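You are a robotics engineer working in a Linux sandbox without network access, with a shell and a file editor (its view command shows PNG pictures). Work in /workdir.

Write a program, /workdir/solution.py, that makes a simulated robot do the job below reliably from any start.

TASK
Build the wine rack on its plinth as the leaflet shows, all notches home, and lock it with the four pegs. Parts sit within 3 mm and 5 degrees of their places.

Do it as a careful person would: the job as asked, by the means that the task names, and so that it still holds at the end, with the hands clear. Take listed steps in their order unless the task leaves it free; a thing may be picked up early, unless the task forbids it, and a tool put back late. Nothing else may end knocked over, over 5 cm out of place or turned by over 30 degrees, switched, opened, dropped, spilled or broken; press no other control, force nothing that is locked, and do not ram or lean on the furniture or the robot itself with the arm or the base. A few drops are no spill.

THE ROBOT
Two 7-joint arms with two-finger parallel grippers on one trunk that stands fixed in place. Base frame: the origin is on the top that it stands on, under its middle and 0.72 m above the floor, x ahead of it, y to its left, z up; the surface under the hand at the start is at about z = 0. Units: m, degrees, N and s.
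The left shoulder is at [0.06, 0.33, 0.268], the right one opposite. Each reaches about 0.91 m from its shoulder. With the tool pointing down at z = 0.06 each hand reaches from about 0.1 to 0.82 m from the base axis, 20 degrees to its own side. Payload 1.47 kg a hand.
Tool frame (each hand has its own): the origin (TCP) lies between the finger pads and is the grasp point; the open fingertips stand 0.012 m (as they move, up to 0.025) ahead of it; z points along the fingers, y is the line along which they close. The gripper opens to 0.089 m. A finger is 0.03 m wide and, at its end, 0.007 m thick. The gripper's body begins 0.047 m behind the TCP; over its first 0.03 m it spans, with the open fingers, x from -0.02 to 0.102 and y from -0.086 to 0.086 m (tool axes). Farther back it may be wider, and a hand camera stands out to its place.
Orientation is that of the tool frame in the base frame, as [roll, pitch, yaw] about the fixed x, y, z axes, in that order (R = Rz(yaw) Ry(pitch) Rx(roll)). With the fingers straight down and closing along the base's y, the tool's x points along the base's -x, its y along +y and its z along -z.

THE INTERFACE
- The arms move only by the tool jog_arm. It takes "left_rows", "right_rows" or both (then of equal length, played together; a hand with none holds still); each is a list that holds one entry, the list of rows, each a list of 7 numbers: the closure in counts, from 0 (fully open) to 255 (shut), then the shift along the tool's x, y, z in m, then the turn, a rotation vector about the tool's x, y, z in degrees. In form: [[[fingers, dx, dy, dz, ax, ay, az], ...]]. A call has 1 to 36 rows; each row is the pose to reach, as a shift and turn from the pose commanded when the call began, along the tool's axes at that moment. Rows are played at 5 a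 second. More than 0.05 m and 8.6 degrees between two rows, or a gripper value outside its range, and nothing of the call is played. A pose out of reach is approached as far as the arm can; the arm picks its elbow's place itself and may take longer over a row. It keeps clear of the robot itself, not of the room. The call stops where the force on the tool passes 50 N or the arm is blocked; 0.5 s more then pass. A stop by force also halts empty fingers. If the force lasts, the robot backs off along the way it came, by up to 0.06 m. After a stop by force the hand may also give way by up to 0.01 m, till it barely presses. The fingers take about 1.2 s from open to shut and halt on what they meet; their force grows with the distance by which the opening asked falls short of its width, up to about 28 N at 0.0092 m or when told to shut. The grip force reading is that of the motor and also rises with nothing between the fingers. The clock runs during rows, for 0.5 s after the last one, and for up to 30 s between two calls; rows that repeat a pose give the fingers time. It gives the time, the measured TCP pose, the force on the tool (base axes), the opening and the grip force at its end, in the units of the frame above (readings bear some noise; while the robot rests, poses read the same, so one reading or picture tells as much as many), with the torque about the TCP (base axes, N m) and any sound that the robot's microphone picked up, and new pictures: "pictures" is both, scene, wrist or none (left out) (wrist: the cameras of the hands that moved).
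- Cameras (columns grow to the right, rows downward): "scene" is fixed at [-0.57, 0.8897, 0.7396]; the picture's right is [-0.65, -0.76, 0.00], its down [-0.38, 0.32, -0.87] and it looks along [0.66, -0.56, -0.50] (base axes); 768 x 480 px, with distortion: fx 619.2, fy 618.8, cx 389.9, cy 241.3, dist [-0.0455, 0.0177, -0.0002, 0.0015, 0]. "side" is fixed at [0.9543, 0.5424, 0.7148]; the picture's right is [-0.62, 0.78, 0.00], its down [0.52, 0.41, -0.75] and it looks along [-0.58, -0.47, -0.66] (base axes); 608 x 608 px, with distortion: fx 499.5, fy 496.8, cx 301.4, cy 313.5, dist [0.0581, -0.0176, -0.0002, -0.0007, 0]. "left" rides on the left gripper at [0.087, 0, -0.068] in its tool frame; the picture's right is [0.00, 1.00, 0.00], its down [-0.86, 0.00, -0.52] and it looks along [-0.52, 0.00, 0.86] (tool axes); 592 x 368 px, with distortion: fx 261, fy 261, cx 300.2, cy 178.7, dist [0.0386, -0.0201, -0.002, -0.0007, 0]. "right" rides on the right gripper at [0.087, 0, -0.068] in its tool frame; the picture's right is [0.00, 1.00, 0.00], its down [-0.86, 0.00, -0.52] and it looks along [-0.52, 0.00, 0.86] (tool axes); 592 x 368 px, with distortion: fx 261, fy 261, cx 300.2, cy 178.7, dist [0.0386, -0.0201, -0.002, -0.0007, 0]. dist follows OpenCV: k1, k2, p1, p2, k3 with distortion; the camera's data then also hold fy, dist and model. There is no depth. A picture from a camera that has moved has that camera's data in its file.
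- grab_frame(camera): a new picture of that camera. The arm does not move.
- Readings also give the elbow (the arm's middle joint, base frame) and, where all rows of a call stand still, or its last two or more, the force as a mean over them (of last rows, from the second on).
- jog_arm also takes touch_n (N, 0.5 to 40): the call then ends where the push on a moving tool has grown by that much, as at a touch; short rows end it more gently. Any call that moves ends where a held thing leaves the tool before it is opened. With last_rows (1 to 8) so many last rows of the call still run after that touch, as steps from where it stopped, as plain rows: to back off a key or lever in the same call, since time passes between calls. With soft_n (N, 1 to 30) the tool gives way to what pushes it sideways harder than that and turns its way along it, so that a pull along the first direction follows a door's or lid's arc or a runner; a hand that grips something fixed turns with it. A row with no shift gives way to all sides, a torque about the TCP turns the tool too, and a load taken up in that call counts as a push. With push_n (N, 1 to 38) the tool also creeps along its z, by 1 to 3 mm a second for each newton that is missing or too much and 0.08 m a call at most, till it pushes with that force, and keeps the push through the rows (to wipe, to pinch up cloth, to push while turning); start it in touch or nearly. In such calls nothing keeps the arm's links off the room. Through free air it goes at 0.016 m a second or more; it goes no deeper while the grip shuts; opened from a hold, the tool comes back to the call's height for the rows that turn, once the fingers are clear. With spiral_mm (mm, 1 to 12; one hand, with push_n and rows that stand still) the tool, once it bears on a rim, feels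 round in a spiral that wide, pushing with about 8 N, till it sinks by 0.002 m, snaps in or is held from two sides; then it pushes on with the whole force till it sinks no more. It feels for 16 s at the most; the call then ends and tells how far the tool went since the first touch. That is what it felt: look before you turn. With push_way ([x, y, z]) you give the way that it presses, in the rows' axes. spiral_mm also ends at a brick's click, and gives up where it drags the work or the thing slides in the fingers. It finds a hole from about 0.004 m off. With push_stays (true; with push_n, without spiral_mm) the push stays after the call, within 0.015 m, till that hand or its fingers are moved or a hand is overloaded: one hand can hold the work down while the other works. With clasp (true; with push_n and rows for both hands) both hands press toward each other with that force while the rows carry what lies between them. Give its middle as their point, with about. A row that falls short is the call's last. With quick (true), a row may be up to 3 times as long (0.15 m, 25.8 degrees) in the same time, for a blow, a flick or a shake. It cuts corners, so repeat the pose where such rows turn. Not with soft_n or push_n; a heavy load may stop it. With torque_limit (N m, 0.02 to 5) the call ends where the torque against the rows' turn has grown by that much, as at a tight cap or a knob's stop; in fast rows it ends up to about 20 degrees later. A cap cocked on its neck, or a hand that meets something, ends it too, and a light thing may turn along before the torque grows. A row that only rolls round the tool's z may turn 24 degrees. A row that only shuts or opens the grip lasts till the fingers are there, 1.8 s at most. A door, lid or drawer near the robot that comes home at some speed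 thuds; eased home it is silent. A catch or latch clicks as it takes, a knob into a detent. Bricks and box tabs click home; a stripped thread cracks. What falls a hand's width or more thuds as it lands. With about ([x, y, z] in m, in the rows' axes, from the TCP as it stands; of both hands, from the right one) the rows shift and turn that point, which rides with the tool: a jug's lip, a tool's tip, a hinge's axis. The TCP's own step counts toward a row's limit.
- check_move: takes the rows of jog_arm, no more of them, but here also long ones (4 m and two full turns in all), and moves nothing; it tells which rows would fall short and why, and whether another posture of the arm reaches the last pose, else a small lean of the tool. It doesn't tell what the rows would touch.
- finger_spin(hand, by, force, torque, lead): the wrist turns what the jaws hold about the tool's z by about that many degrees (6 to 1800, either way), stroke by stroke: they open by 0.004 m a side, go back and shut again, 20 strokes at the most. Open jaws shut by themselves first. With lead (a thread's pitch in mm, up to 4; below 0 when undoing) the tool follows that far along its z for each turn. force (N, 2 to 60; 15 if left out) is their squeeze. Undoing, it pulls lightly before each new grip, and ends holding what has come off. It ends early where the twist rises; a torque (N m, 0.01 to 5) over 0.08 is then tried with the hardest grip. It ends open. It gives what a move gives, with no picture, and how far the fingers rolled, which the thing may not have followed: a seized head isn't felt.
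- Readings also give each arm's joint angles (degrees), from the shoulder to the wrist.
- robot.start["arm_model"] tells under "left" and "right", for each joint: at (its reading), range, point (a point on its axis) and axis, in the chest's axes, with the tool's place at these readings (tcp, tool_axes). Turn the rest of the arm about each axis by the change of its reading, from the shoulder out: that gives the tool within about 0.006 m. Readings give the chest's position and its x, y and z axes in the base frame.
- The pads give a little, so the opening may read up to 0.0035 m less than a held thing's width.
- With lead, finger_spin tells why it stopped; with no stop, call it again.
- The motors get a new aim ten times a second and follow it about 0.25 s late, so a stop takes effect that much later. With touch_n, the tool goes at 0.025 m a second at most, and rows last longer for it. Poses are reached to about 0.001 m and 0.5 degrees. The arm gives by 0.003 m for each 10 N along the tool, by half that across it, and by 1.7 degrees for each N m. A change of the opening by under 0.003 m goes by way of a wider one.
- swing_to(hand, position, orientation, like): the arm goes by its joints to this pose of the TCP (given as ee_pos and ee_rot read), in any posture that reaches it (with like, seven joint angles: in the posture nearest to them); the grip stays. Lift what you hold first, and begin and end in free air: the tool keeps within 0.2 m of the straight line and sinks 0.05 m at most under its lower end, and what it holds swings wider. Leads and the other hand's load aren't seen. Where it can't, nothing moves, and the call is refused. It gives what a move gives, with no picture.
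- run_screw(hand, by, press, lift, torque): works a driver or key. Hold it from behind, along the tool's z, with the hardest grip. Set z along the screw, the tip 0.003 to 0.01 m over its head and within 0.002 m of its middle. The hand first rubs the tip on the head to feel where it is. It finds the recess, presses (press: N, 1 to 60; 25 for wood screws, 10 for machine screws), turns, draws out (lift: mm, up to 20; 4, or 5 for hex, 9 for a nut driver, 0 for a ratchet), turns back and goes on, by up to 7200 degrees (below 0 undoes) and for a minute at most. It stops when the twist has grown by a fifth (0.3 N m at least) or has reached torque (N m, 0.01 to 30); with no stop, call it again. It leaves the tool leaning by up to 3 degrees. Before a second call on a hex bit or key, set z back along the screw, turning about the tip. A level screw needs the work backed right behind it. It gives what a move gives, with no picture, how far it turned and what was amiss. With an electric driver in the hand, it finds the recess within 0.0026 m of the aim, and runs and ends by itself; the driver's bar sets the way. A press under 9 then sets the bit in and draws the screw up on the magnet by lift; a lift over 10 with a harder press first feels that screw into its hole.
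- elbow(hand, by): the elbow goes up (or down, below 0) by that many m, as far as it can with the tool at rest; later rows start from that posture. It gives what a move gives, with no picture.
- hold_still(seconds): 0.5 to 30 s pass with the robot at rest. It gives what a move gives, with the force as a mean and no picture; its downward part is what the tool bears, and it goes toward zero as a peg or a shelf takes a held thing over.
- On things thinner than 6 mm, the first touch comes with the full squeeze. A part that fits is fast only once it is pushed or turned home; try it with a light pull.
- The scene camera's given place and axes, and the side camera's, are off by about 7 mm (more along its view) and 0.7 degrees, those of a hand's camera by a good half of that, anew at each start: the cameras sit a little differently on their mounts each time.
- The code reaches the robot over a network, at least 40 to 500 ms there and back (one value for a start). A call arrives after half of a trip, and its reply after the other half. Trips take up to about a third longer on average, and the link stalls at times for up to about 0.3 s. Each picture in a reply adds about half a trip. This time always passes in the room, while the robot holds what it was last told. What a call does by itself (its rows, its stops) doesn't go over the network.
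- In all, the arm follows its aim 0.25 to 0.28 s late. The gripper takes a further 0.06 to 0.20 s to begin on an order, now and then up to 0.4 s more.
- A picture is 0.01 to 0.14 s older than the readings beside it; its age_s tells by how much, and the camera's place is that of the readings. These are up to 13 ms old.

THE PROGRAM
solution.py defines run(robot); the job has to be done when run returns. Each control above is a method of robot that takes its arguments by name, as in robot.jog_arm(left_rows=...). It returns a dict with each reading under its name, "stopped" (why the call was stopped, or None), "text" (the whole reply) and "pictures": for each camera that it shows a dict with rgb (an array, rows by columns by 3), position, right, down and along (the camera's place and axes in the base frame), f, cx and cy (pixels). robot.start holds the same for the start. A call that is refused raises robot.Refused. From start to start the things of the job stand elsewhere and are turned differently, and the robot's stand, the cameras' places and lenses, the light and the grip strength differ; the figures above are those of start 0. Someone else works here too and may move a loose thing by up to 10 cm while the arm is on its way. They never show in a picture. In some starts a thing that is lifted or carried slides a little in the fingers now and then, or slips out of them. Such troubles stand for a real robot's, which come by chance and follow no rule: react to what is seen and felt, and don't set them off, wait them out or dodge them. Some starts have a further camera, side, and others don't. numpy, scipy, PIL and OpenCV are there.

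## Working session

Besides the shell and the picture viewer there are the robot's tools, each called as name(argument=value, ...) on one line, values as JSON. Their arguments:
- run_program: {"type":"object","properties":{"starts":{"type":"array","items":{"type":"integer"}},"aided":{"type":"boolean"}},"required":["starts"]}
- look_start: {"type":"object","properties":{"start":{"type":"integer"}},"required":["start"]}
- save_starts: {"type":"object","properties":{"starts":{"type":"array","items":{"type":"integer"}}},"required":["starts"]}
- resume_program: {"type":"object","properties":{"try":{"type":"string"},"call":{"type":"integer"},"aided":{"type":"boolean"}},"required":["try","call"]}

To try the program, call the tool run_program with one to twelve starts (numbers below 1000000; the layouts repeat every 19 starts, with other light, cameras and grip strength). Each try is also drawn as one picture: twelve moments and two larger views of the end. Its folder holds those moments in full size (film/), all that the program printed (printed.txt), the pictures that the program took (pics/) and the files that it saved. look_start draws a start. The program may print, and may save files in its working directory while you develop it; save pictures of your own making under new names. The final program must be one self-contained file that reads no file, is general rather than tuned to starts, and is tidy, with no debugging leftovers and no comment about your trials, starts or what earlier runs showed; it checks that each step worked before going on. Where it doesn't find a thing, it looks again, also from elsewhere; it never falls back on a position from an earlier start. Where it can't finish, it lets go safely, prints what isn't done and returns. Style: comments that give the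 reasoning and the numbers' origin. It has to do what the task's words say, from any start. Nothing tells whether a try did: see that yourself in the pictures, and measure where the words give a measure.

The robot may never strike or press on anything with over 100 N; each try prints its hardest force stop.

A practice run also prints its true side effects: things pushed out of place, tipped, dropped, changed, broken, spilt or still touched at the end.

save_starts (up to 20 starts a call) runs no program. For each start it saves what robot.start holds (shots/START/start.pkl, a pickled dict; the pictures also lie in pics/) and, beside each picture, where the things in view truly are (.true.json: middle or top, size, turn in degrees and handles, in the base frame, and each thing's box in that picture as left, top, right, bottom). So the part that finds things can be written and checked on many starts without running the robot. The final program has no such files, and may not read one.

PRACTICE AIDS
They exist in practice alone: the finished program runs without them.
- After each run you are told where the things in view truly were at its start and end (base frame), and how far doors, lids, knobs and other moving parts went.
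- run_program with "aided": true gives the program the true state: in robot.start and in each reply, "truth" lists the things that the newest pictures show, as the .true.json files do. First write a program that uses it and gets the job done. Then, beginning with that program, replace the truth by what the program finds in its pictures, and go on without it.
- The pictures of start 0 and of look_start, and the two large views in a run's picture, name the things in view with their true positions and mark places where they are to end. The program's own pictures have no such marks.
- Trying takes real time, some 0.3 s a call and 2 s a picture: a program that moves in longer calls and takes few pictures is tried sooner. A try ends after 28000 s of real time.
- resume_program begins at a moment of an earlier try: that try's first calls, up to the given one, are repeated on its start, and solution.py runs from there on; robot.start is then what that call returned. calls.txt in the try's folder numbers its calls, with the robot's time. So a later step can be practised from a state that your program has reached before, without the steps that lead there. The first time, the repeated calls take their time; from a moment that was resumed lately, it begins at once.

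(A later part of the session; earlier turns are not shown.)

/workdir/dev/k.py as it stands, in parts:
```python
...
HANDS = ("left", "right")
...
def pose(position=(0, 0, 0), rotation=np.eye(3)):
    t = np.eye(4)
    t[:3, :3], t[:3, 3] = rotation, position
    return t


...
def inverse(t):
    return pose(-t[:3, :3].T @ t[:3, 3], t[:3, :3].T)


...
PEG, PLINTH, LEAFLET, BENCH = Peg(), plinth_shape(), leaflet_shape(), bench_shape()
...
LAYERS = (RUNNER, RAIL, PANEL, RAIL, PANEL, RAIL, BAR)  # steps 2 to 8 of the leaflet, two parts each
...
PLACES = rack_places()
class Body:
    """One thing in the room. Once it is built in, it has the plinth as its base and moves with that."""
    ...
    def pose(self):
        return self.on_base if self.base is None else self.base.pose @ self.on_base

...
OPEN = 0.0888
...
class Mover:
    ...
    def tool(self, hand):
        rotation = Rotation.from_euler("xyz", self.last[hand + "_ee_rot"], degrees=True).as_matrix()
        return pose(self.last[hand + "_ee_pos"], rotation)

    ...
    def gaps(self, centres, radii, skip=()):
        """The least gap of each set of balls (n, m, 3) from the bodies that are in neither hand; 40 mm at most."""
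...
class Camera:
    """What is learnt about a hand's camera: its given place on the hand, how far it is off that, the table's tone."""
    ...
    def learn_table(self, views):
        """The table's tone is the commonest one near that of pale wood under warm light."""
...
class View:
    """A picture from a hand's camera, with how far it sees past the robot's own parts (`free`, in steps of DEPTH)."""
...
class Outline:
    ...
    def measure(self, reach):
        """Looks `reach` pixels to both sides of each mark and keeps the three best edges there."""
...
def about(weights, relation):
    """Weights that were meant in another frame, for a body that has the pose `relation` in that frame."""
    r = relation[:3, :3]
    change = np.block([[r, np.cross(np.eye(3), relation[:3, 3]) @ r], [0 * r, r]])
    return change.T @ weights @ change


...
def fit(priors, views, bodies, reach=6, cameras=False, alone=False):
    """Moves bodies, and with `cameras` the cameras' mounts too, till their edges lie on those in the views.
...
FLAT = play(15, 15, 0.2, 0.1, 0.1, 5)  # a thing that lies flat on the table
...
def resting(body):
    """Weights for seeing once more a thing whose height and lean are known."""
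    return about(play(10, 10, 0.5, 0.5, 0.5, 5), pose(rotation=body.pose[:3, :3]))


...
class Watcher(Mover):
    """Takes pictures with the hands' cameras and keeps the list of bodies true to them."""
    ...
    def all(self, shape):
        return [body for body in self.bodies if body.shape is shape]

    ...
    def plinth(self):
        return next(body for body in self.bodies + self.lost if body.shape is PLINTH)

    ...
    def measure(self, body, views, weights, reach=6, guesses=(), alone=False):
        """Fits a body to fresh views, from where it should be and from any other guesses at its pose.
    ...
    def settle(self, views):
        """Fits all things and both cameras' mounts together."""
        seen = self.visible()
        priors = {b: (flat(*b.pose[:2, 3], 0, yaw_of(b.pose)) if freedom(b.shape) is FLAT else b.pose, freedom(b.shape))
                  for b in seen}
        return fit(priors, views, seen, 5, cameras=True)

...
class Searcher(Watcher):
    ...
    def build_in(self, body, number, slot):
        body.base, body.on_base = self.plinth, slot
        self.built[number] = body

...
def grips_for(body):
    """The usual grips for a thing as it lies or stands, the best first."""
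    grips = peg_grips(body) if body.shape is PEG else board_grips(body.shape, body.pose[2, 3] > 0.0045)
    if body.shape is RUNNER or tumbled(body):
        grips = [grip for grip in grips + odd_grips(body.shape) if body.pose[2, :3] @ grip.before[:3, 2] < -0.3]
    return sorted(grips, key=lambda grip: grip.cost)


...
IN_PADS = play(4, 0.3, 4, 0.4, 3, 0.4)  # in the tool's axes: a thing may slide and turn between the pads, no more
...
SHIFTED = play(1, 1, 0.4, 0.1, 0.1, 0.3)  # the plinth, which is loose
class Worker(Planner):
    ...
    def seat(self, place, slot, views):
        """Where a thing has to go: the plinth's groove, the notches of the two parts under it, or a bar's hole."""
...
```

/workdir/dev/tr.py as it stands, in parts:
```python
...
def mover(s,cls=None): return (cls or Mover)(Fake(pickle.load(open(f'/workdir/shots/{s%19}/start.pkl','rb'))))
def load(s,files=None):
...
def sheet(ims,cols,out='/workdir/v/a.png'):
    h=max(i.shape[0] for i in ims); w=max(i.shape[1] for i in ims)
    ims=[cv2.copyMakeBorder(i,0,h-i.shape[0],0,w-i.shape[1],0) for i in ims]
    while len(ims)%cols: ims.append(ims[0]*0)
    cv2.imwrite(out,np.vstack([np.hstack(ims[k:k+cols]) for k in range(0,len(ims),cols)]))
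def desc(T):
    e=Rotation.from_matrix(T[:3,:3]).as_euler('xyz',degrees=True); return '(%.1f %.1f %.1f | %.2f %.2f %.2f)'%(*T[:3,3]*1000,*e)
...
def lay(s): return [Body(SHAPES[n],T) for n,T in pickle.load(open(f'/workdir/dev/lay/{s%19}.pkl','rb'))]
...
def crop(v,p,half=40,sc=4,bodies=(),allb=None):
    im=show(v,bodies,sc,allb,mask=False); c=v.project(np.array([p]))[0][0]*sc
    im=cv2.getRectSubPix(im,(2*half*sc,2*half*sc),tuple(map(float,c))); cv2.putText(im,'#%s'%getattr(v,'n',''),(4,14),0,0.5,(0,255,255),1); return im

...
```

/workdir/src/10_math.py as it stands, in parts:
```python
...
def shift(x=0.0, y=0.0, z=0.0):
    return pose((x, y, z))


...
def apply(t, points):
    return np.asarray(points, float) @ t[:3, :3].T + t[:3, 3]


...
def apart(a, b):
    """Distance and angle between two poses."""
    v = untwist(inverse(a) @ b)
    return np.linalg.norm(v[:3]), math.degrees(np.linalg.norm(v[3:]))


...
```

```bash
cd /workdir && cat src/70_plan.py | sed -n '1,215p'
```

```text
# ---------------------------------------------------------------- how to take a thing and where to put it

# `before` and `after` are the tool's pose in the thing's frame before and after the fingers have shut: a thing that
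# is gripped askew turns into line with the pads. `gap` is the opening to come with, `width` that on the thing.
Grip = collections.namedtuple("Grip", "cost before after gap width")
# `approach` and `lift` are postures; `moves` are the stages of the lift, as changes of pose in the base frame.
Pick = collections.namedtuple("Pick", "hand body grip approach lift moves")
Put = collections.namedtuple("Put", "target postures gap")

PAD = 0.015  # half a finger's width
# How high over a part's lower side the fingertips stay: over the table, and for a runner over its 7 mm groove.
TIP_HEIGHT = {RAIL: 0.005, RUNNER: 0.010, BAR: 0.007, PANEL: 0.073}


def top_at(shape, x):
    return shape.boxes[abs(shape.boxes[:, 0].mean(1) - x) <= np.ptp(shape.boxes[:, 0], axis=1) / 2, 2, 1].max()


@functools.lru_cache(None)
def board_grips(shape, raised):
    """Grips from above on a standing part, the best first.

    Pitch, along the part, lengthens the reach for nothing. Roll does so too, but tips the part toward the hand,
    for which there is little room between the lugs of a holder (`raised`)."""
    places = {0: 0, 0.0445: 1.5, 0.0891: 3, 0.125: 7} if shape is RAIL else {0: 0, 0.016: 0.7, 0.032: 2, 0.048: 6}
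    rolls = (0,) if shape is PANEL else (0, 6, 12) if raised else (0, 10, 18, 26, 34)
    grips = []
    for x, roll, pitch, flip, gap in itertools.product(
            {s * x for x in places for s in (-1, 1)}, {s * r for r in rolls for s in (-1, 1)},
            (0, 12, 24, 36, 48, -12, -24, -36), (0, 180), (0.030, 0.023, 0.019)):
        top, opening = top_at(shape, x), gap + 0.02 * abs(sind(roll))
        tips = max(TIP_HEIGHT[shape], top - 0.033, 0.003 + (opening / 2 + 0.007) * abs(sind(roll)))  # pads: 37 mm long
        tips += PAD * abs(sind(pitch))
        if top - tips < 0.011:  # too little of the pads would bear
            continue
        pivot = flat(x, 0, (top + tips) / 2, flip)
        hold = shift(z=(tips - top) / 2) @ DOWN @ turn(Y, pitch) @ shift(z=-tip_ahead(THICK))
        cost = places[abs(x)] + (abs(pitch) / 18) ** 1.5 + (pitch < 0) + abs(roll) / 3 + ((0.030 - gap) / 0.006) ** 2
        grips.append(Grip(cost + 0.15 / (top - tips) * 0.2, pivot @ turn(X, roll) @ hold, pivot @ hold, opening, THICK))
    return sorted(grips, key=lambda grip: grip.cost)


@functools.lru_cache(None)
def odd_grips(shape):
    """Grips for when the usual ones find no room: on a part that leans or lies, or beside the partition."""
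    half, height, grips = shape.high[0], shape.high[2], []
    lug = half - (RAIL_SPAN if shape is RAIL else SIDE_SPAN) - NOTCH_WIDTH / 2

    def add(cost, point, inward, closing, width, spare, depth, pitches, aside=0.0, rolls=(0,)):
        """The fingers come `inward` at a point of the surface, till their lowest corner is at `depth`."""
        frame = pose(point, np.c_[np.cross(closing, inward), closing, inward]) @ shift(z=depth / 2)
        for pitch, roll, flip in itertools.product(pitches, rolls, (0, 180)):
            hold = shift(aside, 0, depth / 2 - PAD * abs(sind(pitch))) @ turn(Y, pitch)
            hold = hold @ flat(0, 0, -tip_ahead(width), flip)
            grips.append(Grip(cost + abs(pitch) / 12 + abs(roll) / 4 + 0.05 / depth, frame @ turn(X, roll) @ hold,
                              frame @ hold, width + spare + 0.014 * abs(sind(roll)), width))

    places = np.array((0, 0.0445, 0.0891, 0.132, 0.164) if shape is RAIL else (0, 0.022, 0.044, 0.078))
    for end, face in itertools.product((-1, 1), repeat=2):
        edge, inward = height * (face > 0), -face * Z
        for x in end * places[int(end < 0):]:
            top, lever = top_at(shape, x), 60 * abs(x)
            for depth, spare in itertools.product((0.026, 0.016, 0.009), (0.014, 0.006)):  # across the thickness
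                add(12 + lever + 0.03 / spare, (x, 0, top * (face > 0)), inward, Y, THICK, spare, depth,
                    (0, 20, -20, 40, -40))
            if shape is not PANEL and abs(x) < half - 0.035:  # across the height; a pad's edges meet a scallop 3 mm up
                top += 0.003 * (top < height)
                for spare in (0.016, 0.008):
                    add(18 + abs(lever - 3) + 0.03 / spare, (x, face * THICK / 2, top / 2), -face * Y, Z, top, spare,
                        0.011, (0, 15, -15, 30, -30), rolls=(0, 15, -15))
        for depth in (0.026, 0.012):  # across the thickness, from an end
            add(24, (end * half, 0, height / 2 + face * max(height / 2 - 0.02, 0)), -end * X, Y, THICK, 0.01, depth,
                (0, 30, -30))
        if shape.distance(np.array([end * (half - lug - 0.005), 0, edge]) + 0.005 * inward) > 0:
            # A finger goes into a notch, and the two pinch the lug between that and the part's end.
            x = end * (half - lug / 2)
            for aside, pitch in itertools.product((0, 0.011, -0.011), (0, 15, -15, 30, -30)):
                add(26 + 200 * abs(aside), (x, 0, edge), inward, X, lug, 0.0055, 0.0088 + 0.006 * abs(sind(pitch)),
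                    [pitch], aside)
            for side, pitch in itertools.product((-1, 1), (0, 18, -10)):
                add(28, (x, side * THICK / 2, edge), -side * Y, face * side * -X, lug, 0.0055, 0.0105, [pitch],
                    0.0062 + 0.01 * max(sind(pitch), 0))
    return grips


def peg_grips(peg):
    """Grips across a peg's head.

    The lowest corner of the pads goes up to 6.5 mm below the head's middle, which is 9 mm over the table, and the
    head into the middle of the pads' width at that height. For the sake of reach or room the pads may close askew,
    on the head's two rims. That is firm enough to carry the peg to a better place."""
    axis, head = peg.pose[:3, 2], apply(peg.pose, 0.006 * Z)
    lying, heading, to_peg = axis[2] < 0.6, math.degrees(math.atan2(axis[1], axis[0])), inverse(peg.pose)
    grips = []
    for yaw, roll in itertools.product(range(0, 360, 12), (0, 7, -7, 13, -13) if lying else (0, 12, -12, 24, -24)):
        frame = flat(*head, heading + yaw) @ turn(X, roll) @ DOWN
        skew = abs(math.degrees(math.asin(frame[:3, 1] @ axis)))
        if skew > (50 if lying else 6):
            continue
        for pitch, gap in itertools.product((0, 12, 24, 36, 48, -12, -24), (0.034, 0.027)):
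            deepest = min(0.0065, 0.007 - lying * (gap / 2 + 0.007) * abs(sind(roll)))
            for depth in (deepest, deepest - 0.0025):
                if depth > 0.002:
                    inward = min(depth / math.tan(2 * math.radians(max(abs(pitch), 1))), PAD)
                    side = np.sign(pitch)
                    corner = frame @ shift(-side * inward, 0, depth) @ turn(Y, pitch)
                    tool = corner @ shift(side * PAD, 0, -tip_ahead(0.018))
                    cost = (abs(pitch) / 15) ** 1.5 + abs(roll) / 7 + (skew > 6) * (9 + skew / 6) + 2 * (gap < 0.03)
                    grips.append(Grip(cost + 0.02 / depth - 3, to_peg @ tool, to_peg @ tool, gap, 2 * PEG_RADIUS))
    return grips


def odd_peg_grips(peg):
    """Grips with any bit of the pads' ends, to fetch a peg that has rolled against something: on the head's rims,
    on the shaft, or on the head's two faces, over the shaft. The pads' lowest corner stays 2 mm over the table."""
    axis, to_peg, grips = peg.pose[:3, 2], inverse(peg.pose), []
    heading = math.degrees(math.atan2(axis[1], axis[0]))
    # Each: where along the axis, how far over it, the width there, and the least and most skew of the pads.
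    holds = ((0.006, 0, 2 * PEG_RADIUS, 0, 46), (-0.02, 0, 0.007, 0, 46), (-0.033, 0, 0.007, 0, 46),
             (0.007, 0.0065, PEG_HEAD, 59, 90))
    for (along, over, width, least, most), yaw in itertools.product(holds, range(0, 360, 15)):
        frame, tip = flat(*apply(peg.pose, along * Z) + over * Z, heading + yaw) @ DOWN, tip_ahead(width)
        if least <= abs(math.degrees(math.asin(frame[:3, 1] @ axis))) <= most:
            for pitch, aside in itertools.product((0, 15, 30, 42, 54, -15, -24, -32),
                                                  (0, 0.006, -0.006, 0.013, -0.013)):
                tool = frame @ turn(Y, pitch) @ shift(aside)
                depth = min((apply(tool, [-PAD * X, PAD * X])[:, 2].min() - 0.002) / cosd(pitch),
                            0.002 if over else 0.006)
                tool = to_peg @ tool @ shift(z=depth - tip)
                if depth > 0.0008 and (along > 0 or head_beside_pads(tool) > 0.012):
                    cost = abs(pitch) / 15 + 300 * abs(aside) + 0.008 / depth
                    grips.append(Grip(cost, tool, tool, width + 0.01, width))
    return grips


def head_beside_pads(hold):
    """How far the middle of a peg's head lies beyond the edges of the pads, for the tool's pose in the peg's frame."""
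    x, _, z = apply(inverse(hold), 0.006 * Z)
    return max(abs(x) - PAD, z - tip_ahead(0.018))


def grips_for(body):
    """The usual grips for a thing as it lies or stands, the best first."""
    grips = peg_grips(body) if body.shape is PEG else board_grips(body.shape, body.pose[2, 3] > 0.0045)
    if body.shape is RUNNER or tumbled(body):
        grips = [grip for grip in grips + odd_grips(body.shape) if body.pose[2, :3] @ grip.before[:3, 2] < -0.3]
    return sorted(grips, key=lambda grip: grip.cost)


def by_lug(shape, in_hand):
    """Whether the fingers close along a part rather than across it."""
    return shape is not PEG and abs(in_hand[1, 0]) > 0.7


def firm(shape, hold):
    """Whether a hold (the tool's pose in the thing's frame) will do for building in, and not just for carrying."""
    if shape is PEG:
        return abs(hold[2, 1]) < sind(8) and head_beside_pads(hold) < 0.003
    # From farther out, the arm's half degree moves a rail's far notch by over 2 mm. A lug bears only the lightest part.
    return from_above(shape, hold) and abs(hold[0, 3]) < 0.11 and (shape is RUNNER or abs(hold[1, 1]) > 0.7)


def from_above(shape, hold):
    """Whether the hand is over a thing when that is put down as it should rest."""
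    return (laid(shape, stance(shape), inverse(hold)) @ hold)[2, 2] < -0.55


def tumbled(body):
    """Whether a part does something other than stand on the table or in a holder."""
    return body.shape in LAYERS and (body.pose[2, 2] < cosd(6) or body.pose[2, 3] > 0.014)


def lever_moves(body, point):
    """Moves that lever a part up at a point, about its far lower corner.

    A notch that is jammed on a holder's lug holds more than the pads can pull. At a tilt of some 15 degrees the
    part's end, 24 mm past the notch, meets the table 6 mm below and prises it off."""
    corners = apply(body.pose, box_corners(body.shape.bounds[None])[0])
    pivot = max(corners, key=lambda corner: np.linalg.norm((corner - point)[:2]) - corner[2])
    return [shift(*pivot) @ turn(unit(np.cross(point - pivot, Z)), angle) @ shift(*-pivot) for angle in (7, 14, 21)]


PEG_TURNS = np.array([turn(Z, angle) for angle in range(0, 360, 3)])
HOVER = 0.028  # over the first touch: the room kept on the way, and a little more


def stance(shape):
    """How a thing rests on the table: a part stands, a peg lies on the rim of its head and on its tip."""
    return shift(z=0.0089) @ turn(Y, 82.5) if shape is PEG else np.eye(4)


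class Planner(Searcher):
    """Finds grips and postures for taking a thing and putting it somewhere."""

    def __init__(self, robot):
        super().__init__(robot)
        self.caught = {}  # parts that held on when lifted, and the end by which to take them next

    def snug(self, hand, tools, gap, near=None, skip=()):
        """Postures for tool poses close to things, or None if the arm doesn't reach or the hand doesn't fit.

        All balls are grown by about a quarter, which leaves 1 mm at the pads and 14 mm at the arm."""
        balls, arm = hand_balls(gap), self.arms[hand]
        wrists = apply_all(tools, -arm.length * Z[None])[:, 0]
        if np.linalg.norm(wrists - arm.shoulder, axis=1).max() > 0.72:  # 0.645 of arm and 0.076 of the wrist's crank
            return None
        centres, radii = apply_all(tools, balls[:, :3]), balls[:, 3] * 1.27
        if self.gaps(centres, radii, skip).min() < 0 or between_balls(centres, radii, self.barred).min() < 0:
            return None
        firsts = sorted(arm.postures(tools[0]), key=lambda q: abs(q[4]) if near is None else abs(q - near).sum())
        for first in firsts[:2]:
            postures = self.line_postures(hand, tools, first)
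            if postures is None or any(h == hand and abs(postures - q).max(1).min() < 12 for h, q in self.shunned):
```

```bash
cd /workdir && cat src/70_plan.py | sed -n '215,410p'; grep -n "PEG" src/30_shapes.py; cat dev/x_common.py dev/x_build.py
```

```text
            if postures is None or any(h == hand and abs(postures - q).max(1).min() < 12 for h, q in self.shunned):
                continue
            if self.clearance(hand, postures, gap, skip=skip, grow=1.27).min() >= 0:
                return postures
        return None

    def plan_approach(self, hand, at, gap):
        """Postures from a grip's pose back along the fingers into free air, or None."""
        if self.snug(hand, [at], gap) is None:
            return None
        for back in (0.075, 0.11, 0.15):
            postures = self.snug(hand, [at @ shift(z=-d) for d in np.linspace(0, back, round(back / 0.018) + 1)], gap)
            if postures is None or self.clearance(hand, postures[-1], gap)[0] > 0.02:
                return postures
        return None

    def plan_pick(self, hand, body, grip, levered=False):
        """Comes in along the fingers, levers the thing up if need be, and lifts till it is clear of its neighbours."""
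        at, load = body.pose @ grip.before, (body, inverse(grip.after))
        approach = self.plan_approach(hand, at, grip.gap)
        if approach is None:
            return None
        back = apart(*self.arms[hand].forward(approach[[0, -1]]))[0]
        balls = body.shape.balls
        outline = apply(body.pose, balls[:, :3])
        others = [b for b in self.lying_about() if b is not body and b.base is None and b.shape is not LEAFLET]
        tops = [apply(b.pose, box_corners(b.shape.boxes))[..., 2].max() for b in others
                if b.distance(outline).min() < 0.05]
        height = max([0.02] + tops) + 0.035 - outline[:, 2].min()
        around = [body] + [b for b in self.all(BLOCK) if body.shape is PEG]  # a peg may stand in a hole of the block
        inward = unit((self.arms[hand].shoulder - at[:3, 3]) * (1, 1, 0))
        lever = lever_moves(body, at[:3, 3]) if levered else []
        freed = lever[-1] if levered else np.eye(4)
        for rise in (height * Z, height * Z + 0.02 * inward, height * Z - 0.02 * inward, 0.6 * height * Z,
                     0.01 * Z - back * at[:3, 2]):
            tools = [shift(*(rise * share)) @ freed @ at for share in np.linspace(0.2, 1, 5)]
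            lift = self.snug(hand, [move @ at for move in lever] + tools, grip.width, approach[0], [body])
            if lift is None:
                continue
            carried = self.gaps(apply_all([t @ load[1] for t in tools], balls[:, :3]), balls[:, 3], around)
            if carried.min() > -0.003 and self.clearance(hand, lift[-1], grip.width, load)[0] > 0.015:
                return Pick(hand, body, grip, approach[::-1], lift, lever + [shift(*rise) @ freed])
        return None

    def plan_put(self, hand, load, target, above, near=None):
        """Comes straight down from `above`, opens and leaves along the fingers."""
        body, in_hand = load
        at, lug = target @ inverse(in_hand), by_lug(body.shape, in_hand)
        width = 0.018 if lug or body.shape is PEG else THICK
        down = self.snug(hand, [shift(z=z) @ at for z in (0, above / 2, above)], width, near, [body])
        if down is None or self.clearance(hand, down[-1], width, load)[0] < 0.008:
            return None
        for gap in (width + 0.006,) if lug else (width + 0.016, width + 0.008):
            away = self.snug(hand, [at @ shift(z=-d) for d in (0, 0.03, 0.06)], gap, down[0], [body])
            if away is not None:
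                return Put(target, np.vstack([down[::-1], away]), gap)
        return None

    def puts(self, hand, load, targets, above):
        """The puts at several places, or turns of one, those with the least contorted arm first."""
        options = [(self.arms[hand].posture(shift(z=above) @ target @ inverse(load[1])), target) for target in targets]
        options = sorted((option for option in options if option[0] is not None), key=lambda option: strain(option[0]))
        return filter(None, (self.plan_put(hand, load, target, above) for _, target in options))

    def best_put(self, hand, load, targets, above):
        return next(self.puts(hand, load, targets, above), None)

    def picks(self, bodies, grips_of=grips_for):
        """All ways to take one of some things, the best grips first. With under 5 mm to spare, a grip costs more."""
        options = []
        for body in bodies:
            grips = grips_of(body)
            balls = np.array([hand_balls(grip.gap) for grip in grips])
            balls, tools = balls[:, balls[0, :, 3] < 0.008], body.pose @ [grip.before for grip in grips]  # the fingers
            centres = balls[..., :3] @ tools[:, :3, :3].transpose(0, 2, 1) + tools[:, None, :3, 3]
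            for grip, room in zip(grips, self.gaps(centres, balls[0, :, 3], (body, self.bench))):
                cost = grip.cost + 1500 * max(0.005 - room, 0)
                if body in self.caught:
                    cost += 200 * abs(grip.after[0, 3] - apply(inverse(body.pose), self.caught[body])[0])
                options += [(hand, body, grip._replace(cost=cost)) for hand in HANDS if room > 0]
        return sorted(options, key=lambda option: option[2].cost)

    def plan_move(self, bodies, targets, above):
        """The easiest pick of one of the things with which one of the targets can be reached, or None."""
        puts, found, worst = {}, [], np.inf
        for hand, body, grip in self.picks([body for body in bodies if body not in self.caught]):
            if grip.cost > worst or len(found) > 7:
                break
            key = hand, grip.after.round(4).tobytes()
            pick = puts.get(key, True) and firm(body.shape, grip.after) and self.plan_pick(hand, body, grip)
            if pick and key not in puts:
                puts[key] = self.best_put(hand, (body, inverse(grip.after)), targets, above)
            if pick and puts[key]:
                found.append((grip.cost + strain(pick.approach[-1]) + strain(puts[key].postures[0]), pick))
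                worst = min(worst, found[-1][0] - 0.5)
        return min(found, key=lambda item: item[0])[1] if found else None

    def spots(self, body, near):
        """Free places on the table for a thing to wait, the handiest first. Each is a list of its turns there."""
        grid = apply(self.bench.pose, [(x, y, 0) for x in np.arange(-0.6, 0.61, 0.04)
                                       for y in np.arange(-0.32, 0.33, 0.04)])
        reach = np.array([np.linalg.norm((grid - arm.shoulder)[:, :2], axis=1) for arm in self.arms.values()])
        awkward = np.maximum(abs(reach - 0.46) - 0.14, 0)  # from 0.32 to 0.60 m a hand can take any turn
        merit = awkward.min(0) + 0.3 * awkward.max(0) + 0.05 * np.linalg.norm(grid - near, axis=1)
        from_rack = self.plinth.distance(grid + 0.01 * Z)
        merit += np.maximum(0.16 - from_rack, 0)  # the finished rack is as tall as the hand and wrist are long
        if body.shape is PEG:  # it may roll in a circle 0.13 m wide, and no hand can get it from beside the partition
            merit += np.maximum(abs(apply(inverse(self.bench.pose), grid))[:, :2] - (0.5, 0.2), 0).sum(1) * 2
        balls, taken = body.shape.balls, []
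        for point in grid[np.argsort(merit)]:
            if all(np.linalg.norm(point - other_point) > 0.06 for other_point in taken):
                turns = [flat(*point[:2], 0, yaw) @ stance(body.shape) for yaw in range(0, 360, 30)]
                centres = apply_all(turns, balls[:, :3])
                free = self.gaps(centres, balls[:, 3], (body, self.bench)) > 0.03
                free &= between_balls(centres, balls[:, 3], self.barred) > 0.05
                free &= (abs(apply(inverse(self.bench.pose), centres)[..., :2]) < (0.61, 0.35)).all((1, 2))
                if free.any():
                    taken.append(point)
                    yield [where for where, ok in zip(turns, free) if ok]

    def plan_wait(self, body, holds, useful):
        """One of some holds (hand, pose in it), a pose on the table that is `useful`, and the put there; or None."""
        for turns in itertools.islice(self.spots(body, body.middle), 25):
            tests = 0
            for where in turns:
                for hand, in_hand in holds:
                    put = self.plan_put(hand, (body, in_hand), laid(body.shape, where, in_hand), 0.06)
                    if put and strain(put.postures[0]) < 2.5:
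                        if useful(where):
                            return hand, in_hand, where, put
                        tests += 1
                        break
                if tests > 2:
                    break
        return None

    def plan_handover(self, hand, load):
        """Where in the air the other hand can take a part from this one by a usual grip, or None.

        Gives the postures with which this hand then backs off, the other's grip, and its postures on the way in."""
        body, taker, hold = load[0], other(hand), inverse(load[1])
        giving, taking = hand_balls(0.04), hand_balls(0.03)
        giving, options = np.c_[apply(hold, giving[:, :3]), giving[:, 3]], []
        for grip in board_grips(body.shape, False):
            if grip.gap == 0.03 and firm(body.shape, grip.after):
                centres = apply_all([grip.after @ shift(z=-d) for d in (0, 0.04)], taking[:, :3])
                tips, rest = (between_balls(centres[:, part], taking[part, 3], giving).min()
                              for part in (taking[:, 3] < 0.01, taking[:, 3] >= 0.01))
                if tips > 0.015 and rest > 0.035:
                    options.append((grip.cost - 100 * min(rest, 0.07), grip))
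        # Low down and off the rack, so that nothing comes to harm should the part fall.
        points = np.array(list(itertools.product((0.3, 0.38, 0.46, 0.54), (0, 0.1, -0.1, 0.2, -0.2),
                                                 (0.1, 0.17, 0.25, 0.33, 0.42))))
        points = points[(abs(apply(inverse(self.bench.pose), points)[:, :2]) < (0.55, 0.3)).all(1)]
        merit = points[:, 2] + 0.3 * abs(points[:, 1]) + np.maximum(0.15 - self.plinth.distance(points * (1, 1, 0)), 0)
        for point in points[np.argsort(merit)]:
            for _, grip in sorted(options, key=lambda option: option[0])[:6]:
                tilts = [turn(X, tilt) for tilt in range(0, 360, 15)]
                tilt = min(tilts, key=lambda t: max((t @ hold)[2, 2], (t @ grip.after)[2, 2]))  # both hands point down
                for yaw in range(0, 360, 30):
                    where = flat(*point, yaw) @ tilt @ shift(*-(hold + grip.after)[:3, 3] / 2)
                    out = self.snug(hand, [where @ hold @ shift(z=-d) for d in (0, 0.045, 0.09)], 0.04, skip=[body])
                    if out is None or strain(out[0]) > 2 or self.clearance(hand, out[0], 0.04, load)[0] < 0.025:
                        continue
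                    back = self.snug(taker, [where @ grip.after @ shift(z=-d) for d in (0, 0.045, 0.09)], grip.gap,
                                     skip=[body])
                    if back is None or strain(back[0]) > 2:
                        continue
                    if self.clearance(taker, back, grip.gap, skip=[body]).min() < 0.025:
                        continue
                    (mine, radii, on_arm), (theirs, _, _) = self.balls(hand, out, 0.04), self.balls(taker, back, 0.04)
                    if all(between_balls(a[:, :on_arm], radii[:on_arm], np.c_[b[0], radii]).min() > 0.05
                           for a, b in ((mine, theirs), (theirs, mine))):
                        return out, grip, back[::-1]
        return None


def laid(shape, where, in_hand):
    """The pose in which a thing is let go to rest at `where`: 2 mm higher, or as much as keeps the pads off the table.

    A peg may be turned about its axis at will, so that turn is taken with which it falls least from an upright hand."""
    targets = where @ (PEG_TURNS if shape is PEG else PEG_TURNS[:1])
    tools = targets @ inverse(in_hand)
    lowest = apply_all(tools, box_corners(finger_boxes(0.034)[:2]).reshape(-1, 3))[..., 2].min(1)
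    falls = np.maximum(0.003 - lowest, 0.002)
    best = np.argmin(falls + 0.03 * tools[:, 2, 2])
    return shift(z=min(falls[best], 0.015)) @ targets[best]


def strain(q):
    """How awkward a posture is: elbow stretched or folded, forearm rolled, wrist straight, last joint near its end."""
    return (max(45 - q[3], q[3] - 150, 0) / 10 + abs(q[4]) / 90 + max(35 - abs(q[5]), 0) / 15
            + max(abs(q[6]) - 140, 0) / 20)
12:PEG_SHAFT, PEG_HEAD, PEG_RADIUS = 0.040, 0.014, 0.009
87:    OUTLINE = np.array([(0, -0.0395), (0.0024, -0.0395), (0.0036, -0.030), (0.0036, 0), (PEG_RADIUS, 0),
88:                        (PEG_RADIUS, 0.0115), (0.0065, PEG_HEAD), (0, PEG_HEAD)])  # radius and height
92:                                                     (0.0063, 0.0063, 0.0115), (0.0046, 0.0046, PEG_HEAD))]
93:        super().__init__("peg", "yellow", [], [(-0.0025, 0.0025, -0.0025, 0.0025, -PEG_SHAFT, 0)] + head)
190:PEG, PLINTH, LEAFLET, BENCH = Peg(), plinth_shape(), leaflet_shape(), bench_shape()
196:PARTS = (RUNNER, RAIL, PANEL, BAR, PEG)
210:    places += [(len(LAYERS), PEG, slot @ shift(s * SIDE_SPAN, 0, BAR.high[2]), PEG_SHAFT, 0.016)

import pickle,time,os,traceback
def desc(T):
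    e=Rotation.from_matrix(T[:3,:3]).as_euler('xyz',degrees=True); return '(%.1f %.1f %.1f | %.2f %.2f %.2f)'%(*T[:3,3]*1000,*e)
LOG=open('log.txt','w',buffering=1)
def fmt(x):
    if isinstance(x,np.ndarray): return desc(x) if x.shape==(4,4) else np.array2string(x,precision=4,suppress_small=True)
    if isinstance(x,(float,np.floating)): return '%.3f'%x
    if isinstance(x,(tuple,list)): return '['+' '.join(fmt(a) for a in x)+']'
    return str(x)
class Counted:
    def __init__(s,r,n=0):
        s.r=r; s.n=n; s.Refused=r.Refused; s.start=dict(r.start)
    def __getattr__(s,name):
        if name.startswith('__'): raise AttributeError(name)
        f=getattr(s.r,name)
        def call(**kw):
            s.n+=1; return f(**kw)
        return call
def note(self,*w): LOG.write('%6.1f #%d %s\n'%(self.last['clock'],self.robot.n,' '.join(fmt(x) for x in w)))
Watcher.note=note
Mover.force=lambda self,hand: np.array(self.last[hand+"_wrist_force"],float)
_trouble=Trouble.__init__
def _tinit(self,*a): LOG.write('       TROUBLE %s\n'%a); _trouble(self,*a)
Trouble.__init__=_tinit
os.makedirs('views',exist_ok=True)
_look=Watcher.look
def look(self,hand):
    v=_look(self,hand); v.n=self.robot.n; v.hand=hand
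    d={k:x for k,x in v.__dict__.items() if k not in('camera','smooth','_cells','free')}; d['free']=cv2.imencode('.png',v.free)[1]
    c=v.camera; d['cam']=(c.error,c.table,c.mount); d['bodies']=[(b.shape.name,b.pose) for b in self.bodies if b.shape.colour]
    d['last']={k:x for k,x in self.last.items() if k not in('pictures','text','arm_model')}
    d['held']={h:x and (self.bodies.index(x[0]),x[1]) for h,x in self.held.items()}
    pickle.dump(d,open('views/%03d.pkl'%v.n,'wb')); return v
Watcher.look=look
SHAPES={s.name:s for s in list(KIT)+[BENCH]}
class _P(pickle.Pickler):
    def __init__(s,f): super().__init__(f); s.objs=[]
    def persistent_id(s,o):
        if isinstance(o,Shape): return ('s',o.name)
        if isinstance(o,Place): return ('p',o.number)
        if isinstance(o,(Body,Camera)):
            if not any(o is x for x in s.objs): s.objs.append(o)
            return (type(o).__name__,[o is x for x in s.objs].index(True))
class _U(pickle.Unpickler):
    def __init__(s,f): super().__init__(f); s.objs={}
    def persistent_load(s,p):
        if p[0]=='s': return SHAPES[p[1]]
        if p[0]=='p': return PLACES[p[1]]
        c=globals()[p[0]]; return s.objs.setdefault(p[1],c.__new__(c))
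SKIP=('robot','arms','arm_balls','fixed','barred','views','last')
def checkpoint(w):
    os.makedirs('cp',exist_ok=True)
    d={k:x for k,x in w.__dict__.items() if k not in SKIP}; d['last']={k:x for k,x in w.last.items() if k not in('pictures','arm_model')}
    with open('cp/%03d.pkl'%w.robot.n,'wb') as f:
        p=_P(f); p.dump(d); i=0
        while i<len(p.objs): p.dump(p.objs[i].__dict__); i+=1
    w.note('== checkpoint',len(w.built),'cpu',round(time.process_time()))
def restore(w,path):
    with open(path,'rb') as f:
        u=_U(f); d=u.load(); i=0
        while i<len(u.objs): x=u.load(); u.objs[i].__dict__.update(x); i+=1
    w.__dict__.update(d); w.views=[]; w.rounds=d.get('rounds',1); return w
def begin(robot,resume):
    if resume:
        r=Counted(robot,resume[1]); r.start=dict(pickle.load(open('/workdir/runs/%s/start.pkl'%resume[0],'rb')))
    else: r=Counted(robot)
    pickle.dump({k:x for k,x in r.start.items() if k!='pictures'},open('start.pkl','wb'))
    w=Builder(r)
    if resume: restore(w,'/workdir/runs/%s/cp/%03d.pkl'%tuple(resume))
    else: w.survey()
    return w
RESUME=None
_advance=Builder.advance
def advance(self):
    checkpoint(self); return _advance(self)
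Builder.advance=advance
def run(robot):
    w=begin(robot,RESUME)
    try: w.build()
    except Trouble as e: print('GAVE UP',e)
    checkpoint(w); w.finish()
    print(len(w.built),w.last['clock'],round(time.process_time()))
```

```bash
cd /workdir && cat dev/x_square.py; cat dev/offsets.py | head -40; sed -n '/^def peg_candidates/,/^def /p' src/55_find.py
```

```text
RESUMES=[('038_start100',497),('038_start101',513),('038_start104',471),('038_start106',490),('038_start95',484),('038_start96',478),('038_start97',514),('038_start98',485)]
def which(robot):
    best=None
    for r,n in RESUMES:
        w=Builder.__new__(Builder); restore(w,'/workdir/runs/%s/cp/%03d.pkl'%(r,n))
        d=sum(np.linalg.norm(np.subtract(w.last[h+'_ee_pos'],robot.start[h+'_ee_pos'])) for h in HANDS)
        if best is None or d<best[0]: best=d,(r,n)
    print(best); return best[1]
TRUE={'text':None,'seen':{}}
def true_lean(reply):
    t=reply.get('truth')
    if not t: return None
    t=t['things'] if isinstance(t,dict) and 'things' in t else t
    if isinstance(t,dict): t=[x for v in t.values() for x in (v['things'] if isinstance(v,dict) else v)]
    S=TRUE['seen']
    for x in t:
        c=np.array(x['centre'])*1000
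        key=next((k for k in S if k[0]==x['name'] and np.linalg.norm(S[k][0]-c)<12),(x['name'],len(S)))
        S[key]=c,x.get('yaw')
    P=[v for k,v in S.items() if k[0]=='rack plinth']
    if not P: return None
    p,yaw=P[-1]; out=[]
    for name,z in (('notched runner',28),('scalloped rail',44),('side panel',98),('scalloped rail',152),('side panel',206),('scalloped rail',260),('dark top bar',278)):
        c=[v[0] for k,v in S.items() if k[0]==name and abs(v[0][2]-z)<3 and np.linalg.norm((v[0]-p)[:2])<152]
        out.append('(%+.1f,%+.1f,%g)'%(*(np.mean(c,0)-p)[:2],np.mean(c,0)[2]-z) if len(c)==2 else '--')
    return 'plinth %s '%p[:2].round().astype(int)+' '.join(out)
_record=Mover.record
def record(self,reply):
    try: text=true_lean(reply)
    except Exception as e: text=repr(e)+str(reply.get('truth'))[:300]
    if text and text!=TRUE['text']: LOG.write('   #%d TRUE %s\n'%(self.robot.n,text)); TRUE['text']=text
    return _record(self,reply)
Mover.record=record
_advance=Builder.advance
def advance(self):
    checkpoint(self); return _advance(self)
Builder.advance=advance
def run(robot):
    R=which(robot); w=begin(robot,R); w.caught={}
    print(true_lean(w.robot.grab_frame(camera='scene')))
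    try:
        w.build(); checkpoint(w)
        print('built ',true_lean(w.robot.grab_frame(camera='scene')))
        w.square_up()
        print('square',true_lean(w.robot.grab_frame(camera='scene')))
        rack=list(w.built.values())
        for dist,z,tilts,ms in ((0.33,0.17,(62,70,50),(-30,30,-15,15,0)),(0.48,0.16,(62,70,50),(0,15,-15,30,-30))):
            w.note('extra',dist)
            for side in range(0,360,90):
                w.look_at(apply(w.plinth.pose,z*Z),dist,tilts=tilts,skip=rack,headings=[yaw_of(w.plinth.pose)+side+m for m in ms])
    except Trouble as e: print('GAVE UP',e)
    checkpoint(w); w.finish()
    print(len(w.built),w.last['clock'],round(time.process_time()))
"""Offsets of the parts from their places on the plinth, from true end positions (mm, rounded to 1)."""
import numpy as np
def report(name, plinth, layers):
    # the plinth's yaw is taken from the runners and lowest rails, which its grooves hold within 0.5 mm
    p=np.array(plinth,float); L=[None if l is None else np.array(l,float).reshape(2,2) for l in layers]
    first=next(l for l in L[0::2] if l is not None)
    u=first[1]-first[0]; u/=np.linalg.norm(u); v=np.array([-u[1],u[0]])
    out=[]; worst=0
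    for k,l in enumerate(L):
        if l is None: out.append('     --    '); continue
        q=np.c_[(l-p)@u,(l-p)@v]
        nominal=np.c_[np.zeros(2),65*np.sign(q[:,1])] if k%2 else np.c_[148*np.sign(q[:,0]),np.zeros(2)]
        d=q-nominal; worst=max(worst,np.linalg.norm(d,axis=1).max())
        out.append('(%+.1f,%+.1f)'%tuple(d.mean(0)))
    print(name,' '.join(out),'top %.1f worst part %.1f'%(np.linalg.norm(d.mean(0)),worst))
if __name__=='__main__':
  D={107:((542,134),[(537,-14,548,282),(478,136,608,132),(537,-14,548,282),(478,136,608,131),(538,-15,549,281),(479,136,609,131),(539,-15,549,281)]),
  108:((399,133),[(402,-15,398,281),(465,134,335,132),(402,-15,398,281),(466,133,336,131),(403,-16,399,280),(466,133,336,131),(403,-16,400,280)]),
  109:((404,146),[(270,84,538,208),(377,205,431,87),(270,84,538,209),(377,205,432,87),(270,84,538,208),(377,205,432,87),(270,84,539,208)]),
  110:((508,-204),[(360,-200,656,-206),(510,-138,507,-268),(361,-200,657,-205),(510,-137,507,-267),(360,-199,656,-204),(509,-137,507,-267),(360,-200,656,-204)]),
  111:((536,150),[(536,2,536,298),(471,150,601,150),(536,1,536,298),(471,149,601,150),(536,1,536,297),(471,149,601,150),(536,2,535,298)]),
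  112:((513,-281),[(377,-223,649,-341),(539,-222,487,-341),(378,-222,649,-341),(540,-222,487,-341),(378,-222,649,-341),(539,-222,488,-341),(378,-223,649,-341)]),
  113:((443,-164),[(298,-194,588,-134),(456,-227,430,-100),(298,-193,588,-133),(456,-227,430,-99),(298,-193,588,-133),(456,-226,429,-99),(298,-192,588,-132)]),
  114:((380,-30),[(380,-178,380,118),(445,-29,315,-30),(381,-177,380,119),(445,-29,315,-29),(381,-176,380,120),(445,-28,315,-29),(381,-176,380,120)]),
  115:((415,192),[(272,228,558,155),(399,129,431,255),(272,229,559,155),(400,129,431,255),(272,228,559,155),(400,128,432,254),(273,228,560,155)]),
  116:((488,-180),[None,(516,-238,461,-120),None,(516,-238,461,-120),(354,-241,623,-116),(516,-237,461,-119),(354,-241,623,-116)]),
  117:((468,179),[None,(486,115,450,240),(326,136,610,218),(486,115,450,240),(326,136,610,219),(486,115,450,239),(326,135,610,218)]),
  118:((464,-48),[(334,22,595,-117),(434,-105,495,10),(334,22,595,-116),(434,-105,495,10),(334,22,595,-116),(434,-105,495,10),(335,22,596,-117)])}
  for s,(p,l) in D.items(): report(s,p,l)
def peg_candidates(views, bench, known):
    """The likeliest poses of pegs, best first, with their scores.

    They may lie, lean or stand on either end, so a head is sought first, as a yellow ball, and then the shaft's way."""
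    area = Map(bench, BENCH_HALF + 0.02, 0.0025)
    images, heights = [v.colour("yellow") for v in views], np.arange(0.009, 0.056, 0.007)
    # A yellow thing, or the leaflet's drawing of one, misleads from any height; others hide only what is lower.
    alike = [b for b in known if b.shape.colour == "yellow" or b.shape is LEAFLET]
    masks = [v.mask_without(alike, 0.002) & [v.mask_without(known, 0, z + 0.002) for z in heights] for v in views]
    radius = np.hypot(*np.mgrid[-7:8, -7:8]) * area.cell
    disc, ring = radius < 0.0075, (radius > 0.0125) & (radius < 0.0175)
    kernel = (disc / disc.sum() - ring / ring.sum()).astype(np.float32)
    heads = np.array([cv2.filter2D(area.slice(views, images, level, z, 0.1), -1, kernel)
                      for z, level in zip(heights, zip(*masks))])
    score = heads.max(0)
    peaks = np.argwhere((score > 0.25) & (score == cv2.dilate(score, np.ones((9, 9)))))
    ways = np.array([(math.cos(a) * math.cos(b), math.sin(a) * math.cos(b), math.sin(b))
                     for b in np.radians(np.arange(-88, 89, 8)) for a in np.arange(0, 6.28, 0.12 / math.cos(b))])
    out = []
    for row, column in sorted(peaks, key=lambda at: -score[tuple(at)])[:16]:
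        head = apply(area.place(row, column), heights[heads[:, row, column].argmax()] * Z)
        if any(body.distance(head[None])[0] < 0.002 for body in known):
            continue
        shafts = head + ways[:, None] * np.linspace(0.014, 0.042, 8)[:, None]
        total, count, level = 0.0, 0.6, abs(shafts[..., 2:] - heights).argmin(-1)
        for view, image, mask in zip(views, images, masks):
            pixels, (middle, depth) = view.project(shafts)[0], view.project(head[None])
            columns, rows = np.moveaxis(pixels + 0.5, -1, 0).astype(int)
            seen = mask.take(np.ravel_multi_index((level, rows, columns), mask.shape, "clip"))
            seen = seen * (np.linalg.norm(pixels - middle, axis=-1) > 0.011 * view.focal[0] / depth)
            total, count = total + seen * sample(image, pixels), count + seen
        merit = (total / count).mean(1) - 20 * np.maximum(-0.002 - shafts[:, -1, 2], 0)  # no tip under the table
        for body in known:
            if body.distance(head[None])[0] < 0.045:
                inside = body.distance(shafts).min(1) < -0.003
                standing = (ways[:, 2] < -0.99) * (body.shape is BLOCK)  # in a hole of the block, with its shaft unseen
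                merit = np.where(inside, 0.6 * standing, merit)
        way = ways[merit.argmax()]
        across = unit(np.cross(Z, way))
        where = pose(head + 0.0065 * way, np.c_[across, np.cross(-way, across), -way])
        out.append((where, min(merit.max(), score[row, column])))
    return sorted(out, key=lambda item: -item[1])
```

```bash
cd /workdir && cat src/[0-8]*.py > dev/k.py && cat > dev/clean_views.py <<'EOF'
"""Views from the pictures of a clean run (no dev dumps): the tool's pose follows from the camera's."""
from tr import *
def views_of(d,ns,cams=None,gaps={},s=0):
    st=pickle.load(open(f'/workdir/shots/{s%19}/start.pkl','rb')); m=mover(s)
    cams=cams or {h:Camera() for h in HANDS}; out=[]
    for n in ns:
        f=[f for f in glob.glob(f'{d}/pics/{n:03d}_*.png')][0]; h=f.split('_')[-1][:-4]
        p=json.load(open(f[:-3]+'json')); p['rgb']=cv2.imread(f)[...,::-1].copy()
        P=lambda p:pose(p['position'],np.array([p[k] for k in('right','down','along')]).T)
        mount=inverse(m.tool(h))@P(st['pictures'][h])
        cams[h].known=True
        v=View(p,cams[h],P(p)@inverse(mount),gaps.get(n,OPEN),m.trunk); v.hand=h; v.n=n; v.rgb=p['rgb']; out.append(v)
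    return cams,out
def numbers(d): return sorted(int(os.path.basename(f).split('_')[0]) for f in glob.glob(d+'/pics/*.png') if not os.path.basename(f).startswith('000'))
EOF
cat > dev/t127.py <<'EOF'
from clean_views import *
d='/workdir/runs/046_start127'; N=numbers(d)
cams,S=views_of(d,[n for n in N if n<=116],s=127)
for h in HANDS: cams[h].learn_table([v for v in S if v.hand==h and v.n<30])
B=lay(127); w=mover(127,Builder); w.cameras=cams; w.bodies=B; w.bench=[b for b in B if b.shape is BENCH][0]
fit({w.plinth:(w.plinth.pose,FLAT)},S,B,9,True)
for _ in range(2): r=w.settle(S)
for h in HANDS: print(h,desc(cams[h].error))
print(desc(w.plinth.pose)); 
for p in w.all(PEG): print(desc(p.pose),r[p])
pickle.dump((cams,[(b.shape.name,b.pose) for b in B]),open('/tmp/c127.pkl','wb'))
EOF
cd dev && time python3 t127.py
```

```text
left (2.9 -0.9 -0.4 | -0.09 0.26 0.07)
right (-2.4 4.8 5.1 | 0.22 -0.04 -0.45)
(399.7 133.2 -0.5 | -0.03 -0.07 -89.27)
(199.7 313.4 8.9 | -83.13 -0.48 -103.10) Match(share=np.float64(0.643487764207024), count=698, weakest=np.float64(0.6291696705649799))
(122.3 -12.9 9.2 | -83.19 0.76 -59.67) Match(share=np.float64(0.6541681677583926), count=373, weakest=np.float64(0.5714497286330005))
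(149.1 218.0 8.5 | -85.58 0.99 134.22) Match(share=np.float64(0.6530111108703096), count=640, weakest=np.float64(0.6108091497795283))
(214.1 75.7 43.7 | 6.27 -2.41 89.99) Match(share=np.float64(0.6412568647547728), count=206, weakest=np.float64(0.5349361296445156))
real	0m7.669s
user	0m7.167s
sys	0m0.251s
```

```bash
cd /workdir/dev && cat > t127b.py <<'EOF'
from clean_views import *
d='/workdir/runs/046_start127'
cams,L=pickle.load(open('/tmp/c127.pkl','rb')); B=[Body(SHAPES[n],T) for n,T in L if SHAPES[n] not in LAYERS]
w=mover(127,Builder); w.cameras=cams; w.bodies=B; w.bench=[b for b in B if b.shape is BENCH][0]
Watcher.note=lambda s,*a: print(*[desc(x) if isinstance(x,np.ndarray) and x.shape==(4,4) else x for x in a])
for p in PLACES:
    if p.shape is not PEG:
        b=Body(p.shape,w.plinth.pose@p.slot); B.append(b); w.build_in(b,p.number,p.slot)
_,V=views_of(d,[551,553,566,567],cams,{551:.034,553:.034,566:.03,567:.018},127)
peg=max(w.all(PEG),key=lambda b:b.pose[2,3])
w.measure(peg,V[:1],resting(peg),9); w.measure(peg,V[:2],resting(peg),9); print('peg',desc(peg.pose))
print('tool 553',desc(V[1].tool)); at=V[1].tool@shift(z=0.05)
g=min(grips_for(peg),key=lambda g:sum(np.multiply(apart(peg.pose@g.before,at),(1000,1)))); print(apart(peg.pose@g.before,at),g.cost,desc(g.after))
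inh=inverse(g.after); print('in hand planned',desc(inh),'axis',inh[:3,2], 'tip',apply(inh,-0.04*Z))
w.measure(w.plinth,V[2:],SHIFTED)
peg.pose=V[3].tool@inh; P0=peg.pose
ims=[crop(v,apply(peg.pose,-0.02*Z),50,5,[peg],B) for v in V[2:]]
W=about(IN_PADS,inh)
w.measure(peg,V[2:3],W,12); w.measure(peg,V[2:],W,5)
h=inverse(V[3].tool)@peg.pose; print('measured',desc(h),'axis',h[:3,2],'tip',apply(h,-0.04*Z))
ims+=[crop(v,apply(P0,-0.02*Z),50,5,[peg],B) for v in V[2:]]
sheet(ims,2)
print('tool',desc(V[3].tool),V[3].tool[:3,:3])
place=min([p for p in PLACES if p.shape is PEG],key=lambda p:apart(w.plinth.pose@p.slot,peg.pose)[0])
print('seat',desc(w.plinth.pose@place.slot),desc(w.seat(place,place.slot,V[2:])))
EOF
python3 t127b.py
```

```text
  measure peg 0.8012562685997137 26 0.7435769999232806 (-0.7 -0.6 -0.0 | 0.01 0.07 0.32)
  measure peg 0.7850915035514264 48 0.7584602602574774 (-0.1 -0.1 -0.2 | -0.05 -0.04 -0.44)
peg (214.7 74.9 43.3 | 6.24 -2.37 89.88)
tool 553 (215.9 74.3 118.3 | 179.77 0.12 145.52)
(np.float64(0.0008471210575019858), 1.6819049661667573) 0.0769230769230771 (0.8 2.0 24.5 | 178.61 6.52 57.10)
in hand planned (0.7 -0.1 24.6 | -173.76 2.37 57.30) axis [-0.11357088  0.02414024 -0.99323658] tip [ 0.00522426 -0.00111045  0.06428888]
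  measure plinth 0.6753161935809658 777 0.5985351090469709 (1.1 -0.2 -0.1 | -0.25 0.14 0.10)
  measure peg 0.47028443592237357 53 0.2704862194876192 (0.6 1.1 2.2 | -4.10 2.68 -0.21)
  measure peg 0.54936136606286 85 0.2949047640651798 (0.4 0.1 -0.3 | -0.79 0.06 -0.00)
measured (2.0 0.1 22.5 | -178.65 -0.39 57.23) axis [-0.01617074  0.01840625 -1.00007939] tip [ 0.00259841 -0.00063403  0.06248679]
tool (343.0 -14.3 387.2 | 176.86 16.53 27.79) [[ 0.84811106  0.47919415 -0.22578783]
 [ 0.44705114 -0.87620445 -0.18087704]
 [-0.28444753  0.05250573 -0.95743615]]
  measure top bar 0.7216446480065255 148 0.6688550114767642 (0.2 -0.2 0.0 | 0.09 -0.02 0.07)
seat (338.2 -17.1 294.5 | 0.07 0.28 0.83) (338.4 -17.5 294.5 | 0.07 0.28 0.83)
```

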